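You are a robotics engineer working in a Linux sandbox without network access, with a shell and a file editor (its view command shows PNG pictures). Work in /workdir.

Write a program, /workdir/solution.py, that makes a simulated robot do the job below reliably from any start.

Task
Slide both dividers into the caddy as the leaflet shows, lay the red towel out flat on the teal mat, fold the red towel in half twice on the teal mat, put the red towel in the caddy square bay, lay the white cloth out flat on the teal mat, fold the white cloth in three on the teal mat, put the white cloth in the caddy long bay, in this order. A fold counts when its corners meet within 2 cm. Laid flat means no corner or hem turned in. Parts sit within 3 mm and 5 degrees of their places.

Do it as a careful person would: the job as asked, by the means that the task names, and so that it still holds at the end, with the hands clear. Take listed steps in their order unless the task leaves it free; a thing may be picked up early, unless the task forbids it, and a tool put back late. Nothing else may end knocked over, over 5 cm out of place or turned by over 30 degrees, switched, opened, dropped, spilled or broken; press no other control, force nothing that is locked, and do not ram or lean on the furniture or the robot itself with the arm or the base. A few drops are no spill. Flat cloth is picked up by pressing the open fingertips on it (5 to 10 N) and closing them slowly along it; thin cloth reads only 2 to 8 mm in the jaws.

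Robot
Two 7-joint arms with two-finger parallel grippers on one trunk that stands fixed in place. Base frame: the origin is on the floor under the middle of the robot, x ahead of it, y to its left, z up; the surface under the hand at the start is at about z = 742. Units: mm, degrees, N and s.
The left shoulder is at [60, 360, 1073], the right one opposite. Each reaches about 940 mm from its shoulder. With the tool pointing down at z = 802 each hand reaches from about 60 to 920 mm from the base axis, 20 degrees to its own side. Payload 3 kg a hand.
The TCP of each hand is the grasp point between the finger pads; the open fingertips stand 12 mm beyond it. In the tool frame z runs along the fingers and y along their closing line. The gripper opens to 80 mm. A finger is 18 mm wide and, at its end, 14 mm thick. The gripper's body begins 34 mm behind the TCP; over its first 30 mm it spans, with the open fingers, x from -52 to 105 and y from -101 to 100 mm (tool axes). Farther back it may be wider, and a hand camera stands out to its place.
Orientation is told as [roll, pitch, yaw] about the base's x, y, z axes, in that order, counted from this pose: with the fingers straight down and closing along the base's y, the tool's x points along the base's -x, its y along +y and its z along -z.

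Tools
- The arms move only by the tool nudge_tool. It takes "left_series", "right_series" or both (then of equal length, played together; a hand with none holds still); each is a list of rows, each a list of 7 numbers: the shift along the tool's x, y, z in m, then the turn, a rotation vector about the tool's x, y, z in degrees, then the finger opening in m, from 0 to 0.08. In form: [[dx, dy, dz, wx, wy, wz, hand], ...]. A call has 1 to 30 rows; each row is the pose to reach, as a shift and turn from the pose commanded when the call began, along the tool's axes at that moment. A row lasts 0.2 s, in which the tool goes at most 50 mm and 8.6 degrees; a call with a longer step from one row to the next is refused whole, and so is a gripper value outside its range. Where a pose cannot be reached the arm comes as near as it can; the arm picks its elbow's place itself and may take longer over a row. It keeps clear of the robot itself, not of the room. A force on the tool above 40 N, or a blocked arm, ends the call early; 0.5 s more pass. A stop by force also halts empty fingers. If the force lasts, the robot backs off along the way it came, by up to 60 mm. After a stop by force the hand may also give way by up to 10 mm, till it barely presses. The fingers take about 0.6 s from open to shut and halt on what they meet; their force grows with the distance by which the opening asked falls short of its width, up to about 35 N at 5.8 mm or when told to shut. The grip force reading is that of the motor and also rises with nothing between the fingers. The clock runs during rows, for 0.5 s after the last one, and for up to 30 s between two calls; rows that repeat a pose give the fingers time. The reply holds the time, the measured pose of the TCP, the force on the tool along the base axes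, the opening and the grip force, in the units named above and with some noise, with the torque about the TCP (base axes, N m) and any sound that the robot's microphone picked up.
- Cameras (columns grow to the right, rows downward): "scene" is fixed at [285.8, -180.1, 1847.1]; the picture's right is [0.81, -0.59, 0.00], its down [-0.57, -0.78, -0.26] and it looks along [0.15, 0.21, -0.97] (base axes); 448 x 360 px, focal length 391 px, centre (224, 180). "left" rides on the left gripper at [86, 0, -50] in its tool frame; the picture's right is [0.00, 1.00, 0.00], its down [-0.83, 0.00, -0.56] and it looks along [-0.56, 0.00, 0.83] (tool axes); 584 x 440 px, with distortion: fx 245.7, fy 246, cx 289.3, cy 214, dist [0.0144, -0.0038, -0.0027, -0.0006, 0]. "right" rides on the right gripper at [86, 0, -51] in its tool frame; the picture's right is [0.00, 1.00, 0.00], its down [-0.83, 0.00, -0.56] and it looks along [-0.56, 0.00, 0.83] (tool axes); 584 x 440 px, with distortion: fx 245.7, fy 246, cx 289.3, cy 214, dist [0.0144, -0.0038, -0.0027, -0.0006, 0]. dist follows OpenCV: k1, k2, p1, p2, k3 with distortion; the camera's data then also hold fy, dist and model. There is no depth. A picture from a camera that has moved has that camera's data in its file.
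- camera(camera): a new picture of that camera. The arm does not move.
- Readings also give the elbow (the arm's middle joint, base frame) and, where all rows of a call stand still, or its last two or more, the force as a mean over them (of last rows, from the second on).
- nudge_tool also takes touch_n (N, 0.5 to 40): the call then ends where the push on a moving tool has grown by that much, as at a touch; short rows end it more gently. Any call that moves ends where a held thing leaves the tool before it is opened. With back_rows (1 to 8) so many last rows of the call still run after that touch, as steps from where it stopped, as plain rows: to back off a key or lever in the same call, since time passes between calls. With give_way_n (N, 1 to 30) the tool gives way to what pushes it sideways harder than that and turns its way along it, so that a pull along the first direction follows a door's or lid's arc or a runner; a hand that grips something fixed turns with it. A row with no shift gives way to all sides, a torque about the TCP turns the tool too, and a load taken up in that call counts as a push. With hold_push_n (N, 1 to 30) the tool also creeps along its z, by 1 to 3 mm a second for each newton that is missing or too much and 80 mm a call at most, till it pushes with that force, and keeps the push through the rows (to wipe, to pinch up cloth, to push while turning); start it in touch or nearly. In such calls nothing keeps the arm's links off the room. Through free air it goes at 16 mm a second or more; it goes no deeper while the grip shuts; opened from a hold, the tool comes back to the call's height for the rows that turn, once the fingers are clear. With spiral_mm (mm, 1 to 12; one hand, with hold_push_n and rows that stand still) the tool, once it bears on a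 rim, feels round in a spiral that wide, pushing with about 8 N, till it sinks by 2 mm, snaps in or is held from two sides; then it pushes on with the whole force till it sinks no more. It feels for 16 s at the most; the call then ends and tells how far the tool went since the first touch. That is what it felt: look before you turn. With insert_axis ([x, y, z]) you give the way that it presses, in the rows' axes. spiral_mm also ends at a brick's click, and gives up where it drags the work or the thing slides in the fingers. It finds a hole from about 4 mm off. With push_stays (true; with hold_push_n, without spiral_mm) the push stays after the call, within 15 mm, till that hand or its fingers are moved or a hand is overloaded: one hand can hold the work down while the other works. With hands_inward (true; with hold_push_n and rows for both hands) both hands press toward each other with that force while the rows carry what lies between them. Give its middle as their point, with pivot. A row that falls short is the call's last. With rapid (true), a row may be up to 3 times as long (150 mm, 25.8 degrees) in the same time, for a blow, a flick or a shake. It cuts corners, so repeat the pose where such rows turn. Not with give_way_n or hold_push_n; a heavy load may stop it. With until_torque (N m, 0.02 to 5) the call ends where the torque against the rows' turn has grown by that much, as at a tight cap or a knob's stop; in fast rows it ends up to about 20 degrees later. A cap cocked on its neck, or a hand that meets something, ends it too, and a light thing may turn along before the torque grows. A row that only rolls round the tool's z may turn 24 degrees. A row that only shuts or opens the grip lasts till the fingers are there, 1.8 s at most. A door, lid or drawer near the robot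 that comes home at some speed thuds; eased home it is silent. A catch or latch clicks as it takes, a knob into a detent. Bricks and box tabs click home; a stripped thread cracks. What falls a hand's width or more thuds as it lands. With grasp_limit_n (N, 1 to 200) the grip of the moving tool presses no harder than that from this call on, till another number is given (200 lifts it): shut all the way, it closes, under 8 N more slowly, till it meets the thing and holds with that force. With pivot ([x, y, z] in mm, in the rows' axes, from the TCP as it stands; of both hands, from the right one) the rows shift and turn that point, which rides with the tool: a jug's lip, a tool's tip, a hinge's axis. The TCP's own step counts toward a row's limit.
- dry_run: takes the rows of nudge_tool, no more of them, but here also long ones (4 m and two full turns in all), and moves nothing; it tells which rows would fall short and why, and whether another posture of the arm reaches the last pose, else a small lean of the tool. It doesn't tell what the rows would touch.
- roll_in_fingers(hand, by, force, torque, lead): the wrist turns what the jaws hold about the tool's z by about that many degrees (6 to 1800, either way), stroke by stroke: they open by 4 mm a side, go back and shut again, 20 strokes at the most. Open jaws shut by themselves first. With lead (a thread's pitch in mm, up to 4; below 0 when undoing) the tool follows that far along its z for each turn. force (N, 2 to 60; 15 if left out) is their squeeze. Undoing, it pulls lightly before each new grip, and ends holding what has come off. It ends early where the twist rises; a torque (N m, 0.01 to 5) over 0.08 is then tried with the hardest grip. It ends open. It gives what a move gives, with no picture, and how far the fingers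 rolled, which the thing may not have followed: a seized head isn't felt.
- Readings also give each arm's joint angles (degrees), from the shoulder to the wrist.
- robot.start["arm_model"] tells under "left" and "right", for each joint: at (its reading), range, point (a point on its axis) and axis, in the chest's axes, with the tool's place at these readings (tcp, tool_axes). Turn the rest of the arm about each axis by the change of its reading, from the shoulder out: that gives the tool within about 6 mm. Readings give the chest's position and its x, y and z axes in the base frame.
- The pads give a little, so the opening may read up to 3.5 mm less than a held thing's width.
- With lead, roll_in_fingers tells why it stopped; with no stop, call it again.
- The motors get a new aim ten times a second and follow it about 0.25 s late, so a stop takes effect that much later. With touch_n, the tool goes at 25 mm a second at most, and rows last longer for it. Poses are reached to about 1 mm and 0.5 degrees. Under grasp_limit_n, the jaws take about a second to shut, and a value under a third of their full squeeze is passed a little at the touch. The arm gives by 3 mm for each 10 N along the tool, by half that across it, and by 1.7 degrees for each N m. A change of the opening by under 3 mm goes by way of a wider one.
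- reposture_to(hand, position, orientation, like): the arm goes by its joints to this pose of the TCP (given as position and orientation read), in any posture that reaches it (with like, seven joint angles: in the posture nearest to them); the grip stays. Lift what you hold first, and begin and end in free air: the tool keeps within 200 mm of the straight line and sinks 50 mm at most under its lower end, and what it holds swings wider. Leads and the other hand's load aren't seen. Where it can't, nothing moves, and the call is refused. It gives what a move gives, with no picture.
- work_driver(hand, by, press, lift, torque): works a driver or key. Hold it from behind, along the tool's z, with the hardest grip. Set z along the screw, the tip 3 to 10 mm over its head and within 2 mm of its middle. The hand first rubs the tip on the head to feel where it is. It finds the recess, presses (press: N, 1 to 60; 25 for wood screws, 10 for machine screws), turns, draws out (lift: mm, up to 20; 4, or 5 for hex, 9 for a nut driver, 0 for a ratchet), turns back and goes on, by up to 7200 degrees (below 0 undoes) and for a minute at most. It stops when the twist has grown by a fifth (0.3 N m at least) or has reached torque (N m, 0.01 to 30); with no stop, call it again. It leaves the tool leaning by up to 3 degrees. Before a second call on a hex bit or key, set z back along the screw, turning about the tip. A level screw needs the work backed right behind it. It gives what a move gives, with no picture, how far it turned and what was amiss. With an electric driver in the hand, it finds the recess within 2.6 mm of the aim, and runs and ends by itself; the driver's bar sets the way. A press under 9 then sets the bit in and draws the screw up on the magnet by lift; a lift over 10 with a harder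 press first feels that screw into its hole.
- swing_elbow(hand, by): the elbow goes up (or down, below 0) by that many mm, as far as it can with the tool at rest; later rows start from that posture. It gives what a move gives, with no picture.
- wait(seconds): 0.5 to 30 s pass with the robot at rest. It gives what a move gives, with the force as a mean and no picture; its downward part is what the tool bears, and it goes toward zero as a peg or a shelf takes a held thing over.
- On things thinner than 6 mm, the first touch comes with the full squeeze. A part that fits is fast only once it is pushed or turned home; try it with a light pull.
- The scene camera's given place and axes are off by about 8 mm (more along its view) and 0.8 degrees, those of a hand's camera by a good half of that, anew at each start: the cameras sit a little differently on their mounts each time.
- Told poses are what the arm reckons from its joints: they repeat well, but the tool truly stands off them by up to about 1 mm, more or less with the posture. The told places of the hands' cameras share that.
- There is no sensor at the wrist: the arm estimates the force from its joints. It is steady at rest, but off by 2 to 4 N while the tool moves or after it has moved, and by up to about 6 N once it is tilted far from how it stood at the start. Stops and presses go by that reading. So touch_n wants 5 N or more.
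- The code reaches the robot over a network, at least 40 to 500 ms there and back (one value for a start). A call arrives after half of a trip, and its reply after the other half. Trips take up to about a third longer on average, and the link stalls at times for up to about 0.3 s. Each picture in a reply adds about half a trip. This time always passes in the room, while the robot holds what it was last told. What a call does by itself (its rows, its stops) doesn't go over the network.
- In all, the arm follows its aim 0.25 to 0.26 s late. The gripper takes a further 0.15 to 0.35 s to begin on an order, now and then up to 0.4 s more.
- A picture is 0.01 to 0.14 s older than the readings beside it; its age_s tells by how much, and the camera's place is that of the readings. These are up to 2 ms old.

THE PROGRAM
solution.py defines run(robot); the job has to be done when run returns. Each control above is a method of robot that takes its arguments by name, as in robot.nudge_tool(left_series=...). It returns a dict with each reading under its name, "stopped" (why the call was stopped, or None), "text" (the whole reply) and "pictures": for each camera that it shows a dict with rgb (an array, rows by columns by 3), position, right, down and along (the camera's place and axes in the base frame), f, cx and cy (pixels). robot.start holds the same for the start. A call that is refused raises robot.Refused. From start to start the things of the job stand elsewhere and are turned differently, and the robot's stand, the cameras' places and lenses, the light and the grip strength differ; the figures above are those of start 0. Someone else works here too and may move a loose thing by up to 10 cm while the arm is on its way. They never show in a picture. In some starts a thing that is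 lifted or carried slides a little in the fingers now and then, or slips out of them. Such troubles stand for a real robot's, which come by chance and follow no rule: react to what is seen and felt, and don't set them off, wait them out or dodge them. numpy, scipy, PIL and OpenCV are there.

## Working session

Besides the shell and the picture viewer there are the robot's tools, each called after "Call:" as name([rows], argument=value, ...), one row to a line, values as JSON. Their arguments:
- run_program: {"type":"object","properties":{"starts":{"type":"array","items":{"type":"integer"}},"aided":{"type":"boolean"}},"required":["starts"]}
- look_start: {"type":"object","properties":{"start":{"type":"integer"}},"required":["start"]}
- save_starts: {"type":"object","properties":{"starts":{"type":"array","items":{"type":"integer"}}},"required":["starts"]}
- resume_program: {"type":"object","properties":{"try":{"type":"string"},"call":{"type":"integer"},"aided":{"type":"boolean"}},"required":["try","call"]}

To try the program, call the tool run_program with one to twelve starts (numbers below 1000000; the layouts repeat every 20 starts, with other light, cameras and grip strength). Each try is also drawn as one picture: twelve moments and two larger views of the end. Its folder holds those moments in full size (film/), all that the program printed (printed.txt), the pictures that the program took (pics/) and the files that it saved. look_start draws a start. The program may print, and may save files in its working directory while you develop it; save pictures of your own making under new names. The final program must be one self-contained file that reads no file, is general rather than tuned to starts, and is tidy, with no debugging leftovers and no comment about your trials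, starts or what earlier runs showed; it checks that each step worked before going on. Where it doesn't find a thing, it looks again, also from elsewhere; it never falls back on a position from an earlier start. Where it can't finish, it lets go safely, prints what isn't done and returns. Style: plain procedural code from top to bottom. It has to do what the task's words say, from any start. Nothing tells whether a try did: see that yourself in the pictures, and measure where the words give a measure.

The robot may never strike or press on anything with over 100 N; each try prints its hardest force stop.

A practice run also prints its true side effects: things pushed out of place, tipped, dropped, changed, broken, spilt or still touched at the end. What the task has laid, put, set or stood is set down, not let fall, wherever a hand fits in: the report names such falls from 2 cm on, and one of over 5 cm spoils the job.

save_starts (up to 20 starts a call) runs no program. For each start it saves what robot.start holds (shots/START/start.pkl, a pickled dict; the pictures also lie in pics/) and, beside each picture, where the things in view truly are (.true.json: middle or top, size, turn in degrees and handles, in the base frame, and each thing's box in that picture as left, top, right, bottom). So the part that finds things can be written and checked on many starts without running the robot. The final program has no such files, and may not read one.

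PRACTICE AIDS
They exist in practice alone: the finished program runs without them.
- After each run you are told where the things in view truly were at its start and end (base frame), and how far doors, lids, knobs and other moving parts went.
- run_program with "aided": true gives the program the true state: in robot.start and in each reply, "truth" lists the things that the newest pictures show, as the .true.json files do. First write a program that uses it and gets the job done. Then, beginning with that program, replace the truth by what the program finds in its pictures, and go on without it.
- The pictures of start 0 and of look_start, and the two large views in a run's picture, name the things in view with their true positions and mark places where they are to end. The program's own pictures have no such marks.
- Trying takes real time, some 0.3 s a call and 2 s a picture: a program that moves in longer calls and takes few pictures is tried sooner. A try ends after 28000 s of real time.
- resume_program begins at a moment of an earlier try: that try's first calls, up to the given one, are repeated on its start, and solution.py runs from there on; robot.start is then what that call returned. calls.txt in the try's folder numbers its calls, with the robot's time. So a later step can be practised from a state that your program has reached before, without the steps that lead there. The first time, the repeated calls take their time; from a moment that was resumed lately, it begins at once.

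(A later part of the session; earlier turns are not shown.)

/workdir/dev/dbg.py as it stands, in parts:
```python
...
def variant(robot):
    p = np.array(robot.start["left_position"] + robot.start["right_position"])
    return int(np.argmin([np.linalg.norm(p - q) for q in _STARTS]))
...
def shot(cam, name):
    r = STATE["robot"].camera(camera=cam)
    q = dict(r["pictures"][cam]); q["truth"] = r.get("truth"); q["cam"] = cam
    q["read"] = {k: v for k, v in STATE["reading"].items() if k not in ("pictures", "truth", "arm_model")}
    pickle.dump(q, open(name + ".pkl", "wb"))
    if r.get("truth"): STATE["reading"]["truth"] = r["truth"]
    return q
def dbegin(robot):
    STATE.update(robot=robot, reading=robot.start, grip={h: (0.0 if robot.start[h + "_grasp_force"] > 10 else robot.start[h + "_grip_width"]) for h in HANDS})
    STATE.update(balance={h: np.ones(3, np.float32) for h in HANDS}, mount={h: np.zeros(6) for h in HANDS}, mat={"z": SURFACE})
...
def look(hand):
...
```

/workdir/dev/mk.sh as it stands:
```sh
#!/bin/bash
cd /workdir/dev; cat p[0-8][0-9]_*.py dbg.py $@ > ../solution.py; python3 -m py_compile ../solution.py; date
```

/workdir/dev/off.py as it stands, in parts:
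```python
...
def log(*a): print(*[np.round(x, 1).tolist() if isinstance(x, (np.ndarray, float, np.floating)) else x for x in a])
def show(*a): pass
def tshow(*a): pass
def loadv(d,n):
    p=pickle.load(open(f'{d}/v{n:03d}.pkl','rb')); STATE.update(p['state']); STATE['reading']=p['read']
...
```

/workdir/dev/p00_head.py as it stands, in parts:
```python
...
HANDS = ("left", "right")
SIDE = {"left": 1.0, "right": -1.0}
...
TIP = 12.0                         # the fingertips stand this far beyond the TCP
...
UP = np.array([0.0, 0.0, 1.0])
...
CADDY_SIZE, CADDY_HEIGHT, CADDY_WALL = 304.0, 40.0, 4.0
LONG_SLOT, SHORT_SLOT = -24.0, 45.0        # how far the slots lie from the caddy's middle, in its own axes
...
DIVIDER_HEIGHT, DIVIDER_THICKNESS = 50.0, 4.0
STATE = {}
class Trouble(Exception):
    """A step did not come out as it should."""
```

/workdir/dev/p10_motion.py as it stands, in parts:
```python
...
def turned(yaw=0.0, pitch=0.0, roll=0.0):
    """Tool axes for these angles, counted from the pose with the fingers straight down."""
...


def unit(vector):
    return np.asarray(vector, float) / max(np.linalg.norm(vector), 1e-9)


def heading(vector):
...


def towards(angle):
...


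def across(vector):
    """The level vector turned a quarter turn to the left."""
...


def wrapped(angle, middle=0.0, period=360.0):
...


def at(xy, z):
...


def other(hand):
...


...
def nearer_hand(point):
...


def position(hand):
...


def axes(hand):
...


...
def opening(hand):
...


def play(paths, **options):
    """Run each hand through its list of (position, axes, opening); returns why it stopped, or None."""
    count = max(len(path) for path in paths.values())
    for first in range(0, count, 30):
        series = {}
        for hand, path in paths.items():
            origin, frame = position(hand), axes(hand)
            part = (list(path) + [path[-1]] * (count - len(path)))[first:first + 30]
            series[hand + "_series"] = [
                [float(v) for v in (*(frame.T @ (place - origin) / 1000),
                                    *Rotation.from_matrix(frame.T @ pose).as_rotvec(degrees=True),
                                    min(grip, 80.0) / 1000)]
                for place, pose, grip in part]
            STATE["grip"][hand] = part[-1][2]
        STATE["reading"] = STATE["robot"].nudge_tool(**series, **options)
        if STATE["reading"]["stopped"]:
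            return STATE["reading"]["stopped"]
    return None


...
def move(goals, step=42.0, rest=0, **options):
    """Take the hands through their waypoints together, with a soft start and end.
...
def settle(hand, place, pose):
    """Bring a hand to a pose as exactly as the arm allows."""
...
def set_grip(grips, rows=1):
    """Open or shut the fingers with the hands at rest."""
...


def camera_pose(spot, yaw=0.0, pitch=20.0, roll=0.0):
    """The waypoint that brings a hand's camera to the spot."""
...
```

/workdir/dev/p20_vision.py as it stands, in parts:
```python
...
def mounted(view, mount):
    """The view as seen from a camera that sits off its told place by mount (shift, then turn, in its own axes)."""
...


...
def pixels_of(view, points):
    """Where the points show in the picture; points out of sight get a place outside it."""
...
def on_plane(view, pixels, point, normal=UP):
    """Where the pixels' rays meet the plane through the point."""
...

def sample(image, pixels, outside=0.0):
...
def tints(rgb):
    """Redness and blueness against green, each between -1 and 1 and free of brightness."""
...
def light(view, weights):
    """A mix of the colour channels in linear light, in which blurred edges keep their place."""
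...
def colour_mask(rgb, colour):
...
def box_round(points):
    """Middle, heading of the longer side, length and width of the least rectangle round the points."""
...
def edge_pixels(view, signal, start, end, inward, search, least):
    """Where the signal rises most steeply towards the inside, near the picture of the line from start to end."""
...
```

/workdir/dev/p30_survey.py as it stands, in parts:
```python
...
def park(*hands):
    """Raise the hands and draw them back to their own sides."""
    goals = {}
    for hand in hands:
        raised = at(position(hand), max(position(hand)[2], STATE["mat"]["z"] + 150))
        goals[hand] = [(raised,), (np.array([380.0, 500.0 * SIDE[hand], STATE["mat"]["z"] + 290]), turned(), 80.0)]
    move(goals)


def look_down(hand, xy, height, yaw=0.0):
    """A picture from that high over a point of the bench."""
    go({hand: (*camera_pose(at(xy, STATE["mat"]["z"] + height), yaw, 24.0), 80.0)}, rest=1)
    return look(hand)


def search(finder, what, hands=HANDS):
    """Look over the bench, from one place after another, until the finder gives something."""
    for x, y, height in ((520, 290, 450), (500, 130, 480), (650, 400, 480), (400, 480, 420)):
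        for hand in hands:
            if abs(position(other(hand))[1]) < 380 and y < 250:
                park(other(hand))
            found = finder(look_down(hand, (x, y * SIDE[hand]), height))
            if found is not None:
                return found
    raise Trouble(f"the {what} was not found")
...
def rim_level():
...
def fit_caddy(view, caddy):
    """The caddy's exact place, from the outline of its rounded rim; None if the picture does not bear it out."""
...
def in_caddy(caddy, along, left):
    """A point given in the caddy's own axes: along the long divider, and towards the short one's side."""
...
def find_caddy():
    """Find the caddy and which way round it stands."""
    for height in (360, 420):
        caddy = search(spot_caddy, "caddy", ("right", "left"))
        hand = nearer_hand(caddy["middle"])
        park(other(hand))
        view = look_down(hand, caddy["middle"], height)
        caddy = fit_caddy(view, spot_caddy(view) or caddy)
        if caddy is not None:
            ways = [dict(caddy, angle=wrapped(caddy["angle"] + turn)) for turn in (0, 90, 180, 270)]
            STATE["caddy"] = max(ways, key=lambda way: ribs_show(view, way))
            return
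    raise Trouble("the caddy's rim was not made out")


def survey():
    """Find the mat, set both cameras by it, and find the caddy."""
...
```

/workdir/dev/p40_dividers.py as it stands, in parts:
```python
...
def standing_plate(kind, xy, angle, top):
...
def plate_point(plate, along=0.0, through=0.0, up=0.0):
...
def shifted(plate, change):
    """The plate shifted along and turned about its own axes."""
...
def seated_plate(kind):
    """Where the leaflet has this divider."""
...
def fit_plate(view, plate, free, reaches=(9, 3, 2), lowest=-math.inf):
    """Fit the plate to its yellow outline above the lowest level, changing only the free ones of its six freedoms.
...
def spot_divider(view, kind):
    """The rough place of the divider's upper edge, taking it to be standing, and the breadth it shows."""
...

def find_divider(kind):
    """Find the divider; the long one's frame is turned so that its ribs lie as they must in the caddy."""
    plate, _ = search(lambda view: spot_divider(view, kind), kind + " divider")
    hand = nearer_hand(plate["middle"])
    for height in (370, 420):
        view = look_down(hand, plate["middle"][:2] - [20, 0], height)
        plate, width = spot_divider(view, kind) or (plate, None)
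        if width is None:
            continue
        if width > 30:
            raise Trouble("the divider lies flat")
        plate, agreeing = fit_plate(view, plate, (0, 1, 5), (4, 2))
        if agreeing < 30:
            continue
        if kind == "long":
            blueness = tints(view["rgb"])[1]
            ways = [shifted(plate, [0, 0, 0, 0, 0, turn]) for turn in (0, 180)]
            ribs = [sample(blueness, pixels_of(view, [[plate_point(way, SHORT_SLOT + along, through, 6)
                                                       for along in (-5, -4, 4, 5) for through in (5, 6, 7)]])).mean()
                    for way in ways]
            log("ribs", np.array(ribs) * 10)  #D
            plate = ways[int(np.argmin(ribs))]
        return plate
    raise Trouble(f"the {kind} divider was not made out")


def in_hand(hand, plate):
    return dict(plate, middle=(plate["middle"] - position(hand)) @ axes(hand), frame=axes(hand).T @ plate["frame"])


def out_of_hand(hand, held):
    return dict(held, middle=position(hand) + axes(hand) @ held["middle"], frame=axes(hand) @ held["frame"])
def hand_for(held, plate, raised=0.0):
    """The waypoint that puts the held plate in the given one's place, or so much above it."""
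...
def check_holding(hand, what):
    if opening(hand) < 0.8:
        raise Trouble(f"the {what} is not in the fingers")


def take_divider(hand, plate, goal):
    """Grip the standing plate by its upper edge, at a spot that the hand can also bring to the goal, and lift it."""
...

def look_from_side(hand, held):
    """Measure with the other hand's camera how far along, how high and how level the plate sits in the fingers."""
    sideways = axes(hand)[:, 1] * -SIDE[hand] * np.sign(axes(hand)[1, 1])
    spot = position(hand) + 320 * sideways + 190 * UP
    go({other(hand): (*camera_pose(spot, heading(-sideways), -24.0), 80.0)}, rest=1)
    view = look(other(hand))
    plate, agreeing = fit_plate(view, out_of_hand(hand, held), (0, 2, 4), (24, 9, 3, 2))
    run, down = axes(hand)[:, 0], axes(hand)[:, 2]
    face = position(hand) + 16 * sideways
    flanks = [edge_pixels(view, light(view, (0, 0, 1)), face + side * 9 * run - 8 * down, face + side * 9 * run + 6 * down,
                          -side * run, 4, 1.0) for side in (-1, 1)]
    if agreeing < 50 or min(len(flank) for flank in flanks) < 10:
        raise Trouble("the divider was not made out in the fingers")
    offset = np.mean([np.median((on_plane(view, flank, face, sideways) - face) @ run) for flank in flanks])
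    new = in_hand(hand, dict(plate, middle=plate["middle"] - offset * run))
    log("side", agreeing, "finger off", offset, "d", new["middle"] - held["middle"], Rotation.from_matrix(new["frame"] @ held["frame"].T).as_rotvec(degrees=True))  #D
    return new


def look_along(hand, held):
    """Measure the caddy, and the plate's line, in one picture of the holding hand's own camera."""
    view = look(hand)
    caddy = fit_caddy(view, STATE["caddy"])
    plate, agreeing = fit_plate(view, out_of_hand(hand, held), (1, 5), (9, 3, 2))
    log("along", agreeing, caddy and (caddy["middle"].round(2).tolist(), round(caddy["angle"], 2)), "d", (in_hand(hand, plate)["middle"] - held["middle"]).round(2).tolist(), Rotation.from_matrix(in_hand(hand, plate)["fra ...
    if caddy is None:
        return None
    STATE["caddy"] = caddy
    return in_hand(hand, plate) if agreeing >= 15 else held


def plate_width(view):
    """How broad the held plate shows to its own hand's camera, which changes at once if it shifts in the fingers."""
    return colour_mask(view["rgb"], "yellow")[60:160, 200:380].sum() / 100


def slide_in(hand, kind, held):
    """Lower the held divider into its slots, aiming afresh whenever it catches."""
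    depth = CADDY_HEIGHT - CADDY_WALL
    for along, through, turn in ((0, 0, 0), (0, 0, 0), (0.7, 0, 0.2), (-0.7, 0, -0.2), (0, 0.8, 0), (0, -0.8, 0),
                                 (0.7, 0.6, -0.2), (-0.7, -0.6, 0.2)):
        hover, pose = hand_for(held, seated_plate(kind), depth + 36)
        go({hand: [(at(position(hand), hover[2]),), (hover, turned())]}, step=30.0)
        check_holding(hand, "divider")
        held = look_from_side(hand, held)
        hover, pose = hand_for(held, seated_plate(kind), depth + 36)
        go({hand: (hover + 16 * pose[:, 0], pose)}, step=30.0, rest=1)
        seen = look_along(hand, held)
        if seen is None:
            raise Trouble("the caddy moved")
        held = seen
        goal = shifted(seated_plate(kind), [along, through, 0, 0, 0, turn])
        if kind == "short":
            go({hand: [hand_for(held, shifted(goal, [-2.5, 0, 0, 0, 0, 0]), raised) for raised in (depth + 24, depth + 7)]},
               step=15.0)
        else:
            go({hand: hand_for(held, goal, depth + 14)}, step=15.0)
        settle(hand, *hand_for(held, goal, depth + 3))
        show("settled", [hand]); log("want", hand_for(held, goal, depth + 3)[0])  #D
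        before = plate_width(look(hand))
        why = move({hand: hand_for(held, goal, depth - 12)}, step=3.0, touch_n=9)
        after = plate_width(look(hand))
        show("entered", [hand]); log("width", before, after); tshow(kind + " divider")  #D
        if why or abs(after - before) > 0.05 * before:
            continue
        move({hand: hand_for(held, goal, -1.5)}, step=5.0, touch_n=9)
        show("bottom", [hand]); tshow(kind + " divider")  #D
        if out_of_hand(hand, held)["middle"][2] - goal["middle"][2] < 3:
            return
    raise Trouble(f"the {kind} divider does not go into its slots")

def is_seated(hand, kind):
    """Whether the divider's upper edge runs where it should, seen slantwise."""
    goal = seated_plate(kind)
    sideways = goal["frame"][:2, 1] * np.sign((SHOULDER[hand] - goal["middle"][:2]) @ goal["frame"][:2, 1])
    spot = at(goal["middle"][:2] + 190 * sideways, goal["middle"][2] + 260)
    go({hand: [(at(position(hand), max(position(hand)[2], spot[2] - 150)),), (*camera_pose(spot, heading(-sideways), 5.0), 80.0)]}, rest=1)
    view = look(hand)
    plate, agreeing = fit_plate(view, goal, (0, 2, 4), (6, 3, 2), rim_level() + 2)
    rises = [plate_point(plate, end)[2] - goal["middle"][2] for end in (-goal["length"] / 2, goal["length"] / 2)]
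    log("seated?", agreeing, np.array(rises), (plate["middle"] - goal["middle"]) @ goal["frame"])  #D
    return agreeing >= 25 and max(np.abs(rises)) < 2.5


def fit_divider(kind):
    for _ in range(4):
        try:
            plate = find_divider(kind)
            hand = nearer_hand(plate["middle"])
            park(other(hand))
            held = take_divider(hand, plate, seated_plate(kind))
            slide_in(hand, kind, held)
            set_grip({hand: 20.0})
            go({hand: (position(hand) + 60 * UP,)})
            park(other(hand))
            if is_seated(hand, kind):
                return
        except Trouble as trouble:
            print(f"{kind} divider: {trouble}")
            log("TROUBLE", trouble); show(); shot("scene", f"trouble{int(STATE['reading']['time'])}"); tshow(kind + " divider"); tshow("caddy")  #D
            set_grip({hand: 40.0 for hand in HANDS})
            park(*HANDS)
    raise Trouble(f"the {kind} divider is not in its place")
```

View /workdir/start0/pics/000_scene.png

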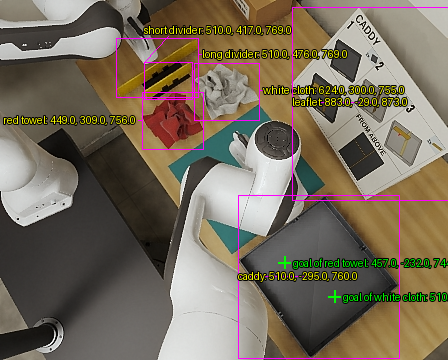

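```bash
cd /workdir/dev; python3 - <<'E'
import re
s=open('p40_dividers.py').read()
a=s.index('def find_divider(kind):'); b=s.index('def in_hand(hand, plate):')
s=s[:a]+'''def find_divider(kind):
    """Find the divider; the long one's frame is turned so that its ribs lie as they must in the caddy."""
    plate, _ = search(lambda view: spot_divider(view, kind), kind + " divider")
    hand = nearer_hand(plate["middle"])
    park(other(hand))
    sideways = plate["frame"][:2, 1] * np.sign((np.array([400.0, 200.0 * SIDE[hand]]) - plate["middle"][:2]) @ plate["frame"][:2, 1])
    for aside, height in ((150, 380), (-150, 400)):
        view = look_down(hand, plate["middle"][:2] + aside * sideways, height)
        plate, width = spot_divider(view, kind) or (plate, None)
        if width is None:
            continue
        if width > 40:
            raise Trouble("the divider lies flat")
        plate, agreeing = fit_plate(view, plate, (0, 1, 5), (6, 3, 2))
        log("found", plate["middle"], heading(plate["frame"][:, 0]), width, agreeing)  #D
        if agreeing < 45:
            continue
        if kind == "long":
            view = look_down(hand, plate["middle"][:2], 300)
            blueness = tints(view["rgb"])[1]
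            ways = [shifted(plate, [0, 0, 0, 0, 0, turn]) for turn in (0, 180)]
            ribs = [sample(blueness, pixels_of(view, [[plate_point(way, SHORT_SLOT + along, through, 6)
                                                       for along in (-5, -4, 4, 5) for through in (5, 6, 7)]])).mean()
                    for way in ways]
            log("ribs", np.array(ribs) * 10)  #D
            plate = ways[int(np.argmin(ribs))]
        return plate
    raise Trouble(f"the {kind} divider was not made out")


'''+s[b:]
a=s.index('def look_from_side(hand, held):'); b=s.index('def plate_width(view):')
s=s[:a]+'''def look_along(hand, held):
    """Measure the caddy with the holding hand's camera, first setting that by the plate, which runs midway between the fingers."""
    view = look(hand)
    half = np.array([[0.0, DIVIDER_THICKNESS / 2, 0.0], [0.0, -DIVIDER_THICKNESS / 2, 0.0]]) @ axes(hand).T
    plate = out_of_hand(hand, held)
    middle = (position(hand) - plate["middle"]) @ plate["frame"][:, 0]
    run = np.sign(axes(hand)[:, 0] @ plate["frame"][:, 0])
    start, end = (plate_point(plate, middle + run * reach, 0, DIVIDER_HEIGHT / 2) for reach in (30, 70))
    flanks = [edge_pixels(view, light(view, (0, 0.2, -1)), start + side, end + side, -unit(side), 12, 1.0) for side in half]
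    if min(len(flank) for flank in flanks) >= 15:
        offset = np.mean([np.median((on_plane(view, flank, start, plate["frame"][:, 2]) - start) @ axes(hand)[:, 1]) for flank in flanks])
        log("through", offset * 10, [len(flank) for flank in flanks])  #D
        if abs(offset) < 3:
            STATE["mount"][hand] = STATE["mount"][hand] + offset * np.array([-1.15, 0, 0, 0, 0.22, 0])
            view = mounted(view, STATE["mount"][hand])
    caddy = fit_caddy(view, STATE["caddy"])
    log("along", caddy and (caddy["middle"].round(2).tolist(), round(caddy["angle"], 2)))  #D
    if caddy is None:
        raise Trouble("the caddy is not where it was")
    STATE["caddy"] = caddy


def look_from_side(hand, held):
    """Measure with the other hand's camera, against the caddy, how far along, how high and how level the plate is held."""
    plate = out_of_hand(hand, held)
    sideways = plate["frame"][:, 1] * -SIDE[hand] * np.sign(plate["frame"][1, 1])
    go({other(hand): (*camera_pose(plate["middle"] + 320 * sideways + 200 * UP, heading(-sideways), -24.0), 80.0)}, rest=1)
    view = look(other(hand))
    yellow = ndimage.binary_opening(colour_mask(view["rgb"], "yellow"))
    points = (on_plane(view, np.argwhere(yellow)[:, ::-1], plate["middle"], sideways) - plate["middle"]) @ plate["frame"]
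    points = points[(np.abs(points[:, 0]) < plate["length"] / 2 + 30) & (np.abs(points[:, 2]) < 48 + 0.2 * np.abs(points[:, 0]))]
    if len(points) < 400:
        raise Trouble("the divider was not seen in the fingers")
    middle, angle, _, _ = box_round(points[:, [0, 2]])
    plate, agreeing = fit_plate(view, shifted(plate, [middle[0], 0, middle[1], 0, -angle, 0]), (0, 1, 2, 4), (7, 3, 2))
    caddy = fit_caddy(view, STATE["caddy"])
    if agreeing < 45 or caddy is None:
        raise Trouble("the divider was not made out over the caddy")
    along = towards(caddy["angle"])
    error = (caddy["middle"] - STATE["caddy"]["middle"]) @ along
    new = in_hand(hand, dict(plate, middle=plate["middle"] - at(error * along, 0)))
    new["middle"][1] = 0.0
    log("side", agreeing, "caddy err", error, "d", new["middle"] - held["middle"], Rotation.from_matrix(new["frame"] @ held["frame"].T).as_rotvec(degrees=True), "now", out_of_hand(hand, new)["middle"])  #D
    return new


'''+s[b:]
a=s.index('def slide_in(hand, kind, held):'); b=s.index('def is_seated(hand, kind):')
s=s[:a]+'''def aim_divider(hand, kind, held):
    """Bring the held divider over the caddy, measure both, and bring it over its slots."""
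    clear = CADDY_HEIGHT + 38
    caddy = STATE["caddy"]
    left = LONG_SLOT if kind == "long" else 62.0
    lengthwise = standing_plate(kind, in_caddy(caddy, 0, left), caddy["angle"], rim_level() + 14)
    if abs(wrapped(heading(hand_for(held, lengthwise)[1][:, 0]), 180) - 180) > 100 and kind == "short":
        lengthwise = shifted(lengthwise, [0, 0, 0, 0, 0, 180])
    hover, pose = hand_for(held, lengthwise, clear)
    go({hand: [(at(position(hand), hover[2]),), (hover, pose)]}, step=30.0, rest=1)
    check_holding(hand, "divider")
    look_along(hand, held)
    held = look_from_side(hand, held); tshow(kind + " divider")  #D
    if kind == "short":
        park(other(hand))
    hover, pose = hand_for(held, seated_plate(kind), clear)
    go({hand: (hover, pose)}, step=30.0, rest=1)
    check_holding(hand, "divider")
    if kind == "short":
        look_along(hand, held)
    return held


def slide_in(hand, kind, held):
    """Lower the held divider into its slots, aiming afresh whenever it catches."""
    depth = CADDY_HEIGHT - CADDY_WALL
    for along, through, turn in ((0, 0, 0), (0, 0, 0), (0.7, 0, 0.2), (-0.7, 0, -0.2), (0, 0.8, 0), (0, -0.8, 0),
                                 (0.7, 0.6, -0.2), (-0.7, -0.6, 0.2)):
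        try:
            held = aim_divider(hand, kind, held)
        except Trouble as trouble:
            print(f"{kind} divider: {trouble}")
            log("TROUBLE aim", trouble); show()  #D
            check_holding(hand, "divider")
            find_caddy()
            continue
        goal = shifted(seated_plate(kind), [along, through, 0, 0, 0, turn])
        if kind == "short":
            go({hand: [hand_for(held, shifted(goal, [-2.5, 0, 0, 0, 0, 0]), raised) for raised in (depth + 24, depth + 8)]},
               step=15.0)
        else:
            go({hand: hand_for(held, goal, depth + 14)}, step=15.0)
        settle(hand, *hand_for(held, goal, depth + 4))
        show("settled", [hand]); log("want", hand_for(held, goal, depth + 4)[0])  #D
        before = plate_width(look(hand)); tshow(kind + " divider")  #D
        why = move({hand: hand_for(held, goal, depth - 12)}, step=3.0, touch_n=9)
        after = plate_width(look(hand))
        show("entered", [hand]); log("width", before, after); tshow(kind + " divider")  #D
        if why or abs(after - before) > 0.07 * before:
            continue
        move({hand: hand_for(held, goal, -4.0)}, step=5.0, touch_n=9)
        show("bottom", [hand]); tshow(kind + " divider")  #D
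        if out_of_hand(hand, held)["middle"][2] - goal["middle"][2] < 6:
            return
    raise Trouble(f"the {kind} divider does not go into its slots")


'''+s[b:]
a=s.index('def fit_divider(kind):')
s=s[:a]+'''def fit_divider(kind):
    for _ in range(4):
        try:
            plate = find_divider(kind)
            hand = nearer_hand(plate["middle"])
            held = take_divider(hand, plate, seated_plate(kind))
            slide_in(hand, kind, held)
            set_grip({hand: 20.0})
            go({hand: (position(hand) + 60 * UP,)})
            park(other(hand))
            if is_seated(hand, kind):
                return
        except Trouble as trouble:
            print(f"{kind} divider: {trouble}")
            log("TROUBLE", trouble); show(); shot("scene", f"trouble{int(STATE['reading']['time'])}"); tshow(kind + " divider"); tshow("caddy")  #D
            let_go()
    raise Trouble(f"the {kind} divider is not in its place")
'''
open('p40_dividers.py','w').write(s)

s=open('p30_survey.py').read()
s=s.replace('''        goals[hand] = [(raised,), (np.array([380.0, 500.0 * SIDE[hand], STATE["mat"]["z"] + 290]), turned(), 80.0)]
    move(goals)
''','''        goals[hand] = [(raised,), (np.array([380.0, 500.0 * SIDE[hand], STATE["mat"]["z"] + 290]), turned(),
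                                   None if holding(hand) else 80.0)]
    if any(np.linalg.norm(position(hand) - points[-1][0]) > 10 for hand, points in goals.items()):
        move(goals)


def let_go():
    """Set down on the mat whatever the hands hold, and draw them back."""
    for hand in HANDS:
        if holding(hand):
            if not holding(other(hand)):
                park(other(hand))
                over = at(STATE["mat"]["middle"], max(position(hand)[2], STATE["mat"]["z"] + 150))
                move({hand: [(at(position(hand), over[2]),), (over, turned())]})
            lowering = {each: (at(position(each), STATE["mat"]["z"] + TIP + 6),) for each in HANDS if holding(each)}
            move(lowering, step=5.0, touch_n=8)
            set_grip({each: 40.0 for each in lowering}, 2)
    park(*HANDS)
''')
s=s.replace('''        for hand in hands:
            if abs''','''        for hand in (hand for hand in hands if not holding(hand)):
            if abs''')
s=s.replace('''        hand = nearer_hand(caddy["middle"])
        park(other(hand))
        view''','''        hand = nearer_hand(caddy["middle"])
        hand = other(hand) if holding(hand) else hand
        park(other(hand))
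        view''')
open('p30_survey.py','w').write(s)
s=open('p10_motion.py').read()
s=s.replace('''def play(paths''','''def holding(hand):
    return STATE["grip"][hand] == 0 and opening(hand) > 0.8


def play(paths''')
open('p10_motion.py','w').write(s)
s=open('p40_dividers.py').read()
s=s.replace("    if opening(hand) < 0.8:\n","    if not holding(hand):\n")
s=s.replace('''    held = look_from_side(hand, held); tshow(kind + " divider")  #D
''','''    held = look_from_side(hand, held)
    tshow(kind + " divider")  #D
''').replace('''        before = plate_width(look(hand)); tshow(kind + " divider")  #D
''','''        before = plate_width(look(hand))
        tshow(kind + " divider")  #D
''')
open('p40_dividers.py','w').write(s)
E
cd /workdir; cat > /tmp/t1.py <<'E'
exec(open('/workdir/dev/off.py').read())
d='runs/006_start8'
def go(*a,**k): pass
for n in (20,24,28,32,36):
    v=loadv(d,n); look=lambda h:v
    STATE['grip']={'left':0,'right':80}
    p=standing_plate('long',(510,STATE['reading']['left_position'][1]),0,STATE['reading']['left_position'][2]+12)
    held=in_hand('left',p)
    print(v['truth'].get('long divider'))
    try: look_from_side('left',held)
    except Trouble as t: print(t)
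    if n<36:
        v=loadv(d,n+1); p=standing_plate('long',(510-16,STATE['reading']['left_position'][1]),0,STATE['reading']['left_position'][2]+12)
        held=in_hand('left',p); look_along('left',held); v=mounted(v,STATE['mount']['left']); look_along('left',held)
E
python3 /tmp/t1.py
```

```text
{'name': 'long divider', 'centre': [510.0, -313.0, 843.0], 'size': [11.0, 294.0, 50.0], 'yaw': -90.0, 'tilt': 0, 'foot_top_z': [817.0, 868.0]}
side 83 caddy err 1.2 d [0.1, 0.0, -1.9] [-0.0, 0.1, 0.0] now [509.9, -316.9, 844.3]
through 12.4 [27, 27]
along ([509.45, -294.34], np.float64(0.27))
through 0.5 [27, 27]
along ([509.45, -294.33], np.float64(0.28))
{'name': 'long divider', 'centre': [509.0, -314.0, 836.0], 'size': [11.0, 294.0, 50.0], 'yaw': -90.0, 'tilt': 0, 'foot_top_z': [811.0, 862.0]}
side 90 caddy err 2.2 d [1.7, 0.0, -1.3] [0.0, 0.1, 0.0] now [508.3, -318.1, 837.6]
through 9.8 [27, 26]
along ([509.08, -294.59], np.float64(0.25))
through 0.4 [26, 27]
along ([509.08, -294.59], np.float64(0.26))
{'name': 'long divider', 'centre': [510.0, -315.0, 837.0], 'size': [11.0, 294.0, 50.0], 'yaw': -90.0, 'tilt': 0, 'foot_top_z': [811.0, 863.0]}
side 97 caddy err 2.8 d [1.7, 0.1, -1.4] [-0.0, 0.5, 0.0] now [508.3, -318.8, 838.7]
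through 10.3 [27, 27]
along ([509.24, -294.42], np.float64(0.25))
through 0.5 [27, 27]
along ([509.24, -294.41], np.float64(0.26))
{'name': 'long divider', 'centre': [511.0, -315.0, 838.0], 'size': [11.0, 294.0, 50.0], 'yaw': -90.0, 'tilt': 0, 'foot_top_z': [813.0, 863.0]}
side 92 caddy err 2.7 d [0.9, 0.2, -2.2] [0.0, -0.1, 0.0] now [509.1, -318.2, 839.5]
through 10.6 [27, 27]
along ([509.92, -294.41], np.float64(0.32))
through 0.5 [27, 27]
along ([509.92, -294.4], np.float64(0.32))
{'name': 'long divider', 'centre': [502.0, -315.0, 824.0], 'size': [11.0, 294.0, 50.0], 'yaw': -90.0, 'tilt': 7, 'foot_top_z': [780.0, 868.0]}
side 110 caddy err 2.2 d [8.2, -0.2, 3.8] [0.0, 7.4, 0.1] now [501.8, -319.0, 825.7]
```

```bash
cd /workdir/dev; cat > e6.py <<'E'
NAME={'red':'red towel','white':'white cloth'}
Z=742.0
def top(tag,name):
    move({'right':[(at(position('right'),max(position('right')[2],Z+120)),),(at((380,-330),Z+260),turned(60),60.0)],
          'left':[(at(position('left'),max(position('left')[2],Z+120)),),(*camera_pose([500,90,Z+380],0,24),80.0)]},rest=1)
    q=shot('left',tag); t=tshow(name,tag)
    return np.array(t['own_corners'])
def pinch(targets,wide=40.0,push=7,rows=8,zs=None):
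    why=move({h:[(at(position(h),max(position(h)[2],Z+90)),),(at(xy,Z+90),turned(yaw),wide),(at(xy,Z+45),)] for h,(xy,yaw) in targets.items()},rest=1); show('hover',list(targets))
    why=move({h:(at(xy,Z+TIP+5),turned(yaw)) for h,(xy,yaw) in targets.items()},step=5.0,touch_n=8)
    play({h:[(position(h),axes(h),wide)]*5+[(position(h),axes(h),wide*(1-(k+1)/rows)) for k in range(rows)]+[(position(h),axes(h),0.0)]*2 for h in targets},hold_push_n=push)
    show('pinched',list(targets))
def release(hands,wide=30.0):
    play({h:[(position(h),axes(h),wide)]*2+[(position(h)+UP*k,axes(h),wide) for k in (5,15,30,55)] for h in hands})
def lay(size,c,wide,inset):
    cen=c.mean(axis=0)[:2]
    best=None
    for k in range(4):
        a,b=c[k-1][:2],c[k][:2]
        if a[1]<b[1]: a,b=b,a
        d=a-b; sc=np.linalg.norm(d)-1.5*abs(wrapped(heading(d)-90))-0.1*(a[0]+b[0])/2
        if best is None or sc>best[0]: best=(sc,a,b)
    _,a,b=best; d=unit(a-b); n=across(d)*np.sign(across(d)@(cen-(a+b)/2)); turn=wrapped(heading(d)-90)
    log('pair',a,b,turn)
    pinch({'left':(a-12*d+inset*n,-90+turn),'right':(b+12*d+inset*n,90+turn)},wide)
    gap=np.linalg.norm(position('left')-position('right')); H=Z+size+30
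    mid=(position('left')+position('right'))/2
    move({h:[(at(position(h),Z+100),),(at((560,60+SIDE[h]*gap/2),H),turned(-90*SIDE[h]))] for h in HANDS},step=30.0); show('up')
    move({h:(at((560,60+SIDE[h]*(size+10)/2),H),) for h in HANDS},step=4.0,touch_n=6); show('stretched')
    gap=np.linalg.norm(position('left')-position('right'))-6; log('gap',gap)
    shot('scene','hang%d'%STATE['reading']['time'])
    x1=385+inset; x0=x1+size-inset
    P=lambda x,z,h: (at((x,60+SIDE[h]*gap/2),Z+z),)
    move({h:[P(x0+35,size+30,h),P(x0+25,size,h),P(x0-40,size-45,h),P(x1+60,65,h),P(x1+15,26,h),P(x1,TIP+6,h)] for h in HANDS},step=22.0,rest=1); show('laid')
    release(HANDS,wide)
def fold(size,c,wide,inset,far):
    o=np.argsort(c[:,0]); near_,far_=c[o[:2],:2],c[o[2:],:2]
    near_=near_[np.argsort(-near_[:,1])]; far_=far_[np.argsort(-far_[:,1])]
    src,dst=(far_,near_) if far else (near_,far_)
    d=unit(src[0]-src[1]); n=unit((dst-src).mean(axis=0)); turn=wrapped(heading(d)-90)
    S={'left':src[0]-12*d+inset*n,'right':src[1]+12*d+inset*n}; D={'left':dst[0]-12*d-inset*n,'right':dst[1]+12*d-inset*n}
    pinch({h:(S[h],-90*SIDE[h]+turn) for h in HANDS},wide)
    move({h:[(at(S[h]+(D[h]-S[h])*(1-math.cos(a))/2,Z+TIP+8+0.36*size*math.sin(a)),) for a in np.linspace(0.3,math.pi,9)] for h in HANDS},step=18.0,rest=1); show('folded')
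    shot('left','foldl'); 
    release(HANDS,wide)
def run(robot):
    dbegin(robot); v=variant(robot)
    try:
        if v>=8:
            survey(); log(STATE['mat'],STATE['caddy'])
            fit_divider('long'); log('LONG DONE')
            fit_divider('short'); log('SHORT DONE'); return
        col='red' if v<4 else 'white'; name=NAME[col]; size=250 if v<4 else 270
        k=v%4; wide=(40.0,28.0)[v%2]; inset=(24,18)[v%2]
        move({'right':(at((380,-330),Z+260),turned(60)),'left':camera_pose([520,300,Z+350],0,24)},rest=1); shot('left','t0')
        t=tshow(name); c=np.array(t['own_corners']); n=unit(np.array(t['centre'][:2])-c[k,:2])
        pinch({'left':(c[k,:2]+inset*n,wrapped(heading(n)+90,-40,180))},wide)
        H=(60,200)[v//2%2]; p=position('left'); end=np.array([410,-30.0])
        move({'left':[(at(p,Z+H),),(at((500,200),Z+H),),(at((460,100),Z+min(H,110)),),(at(end,Z+25),turned(heading(end-[500,200])+90))]},step=25.0,rest=1); show('dragged',['left'])
        release(['left'],wide)
        c=top('t1',name); lay(size,c,wide,inset)
        c=top('t2',name); lay(size,c,wide,inset)
        c=top('t3',name); fold(size,c,wide,inset,v//2%2)
        c=top('t4',name)
    except Trouble as t:
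        print('FAILED',t)
E
./mk.sh e6.py
```

```text
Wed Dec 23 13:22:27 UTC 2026
```

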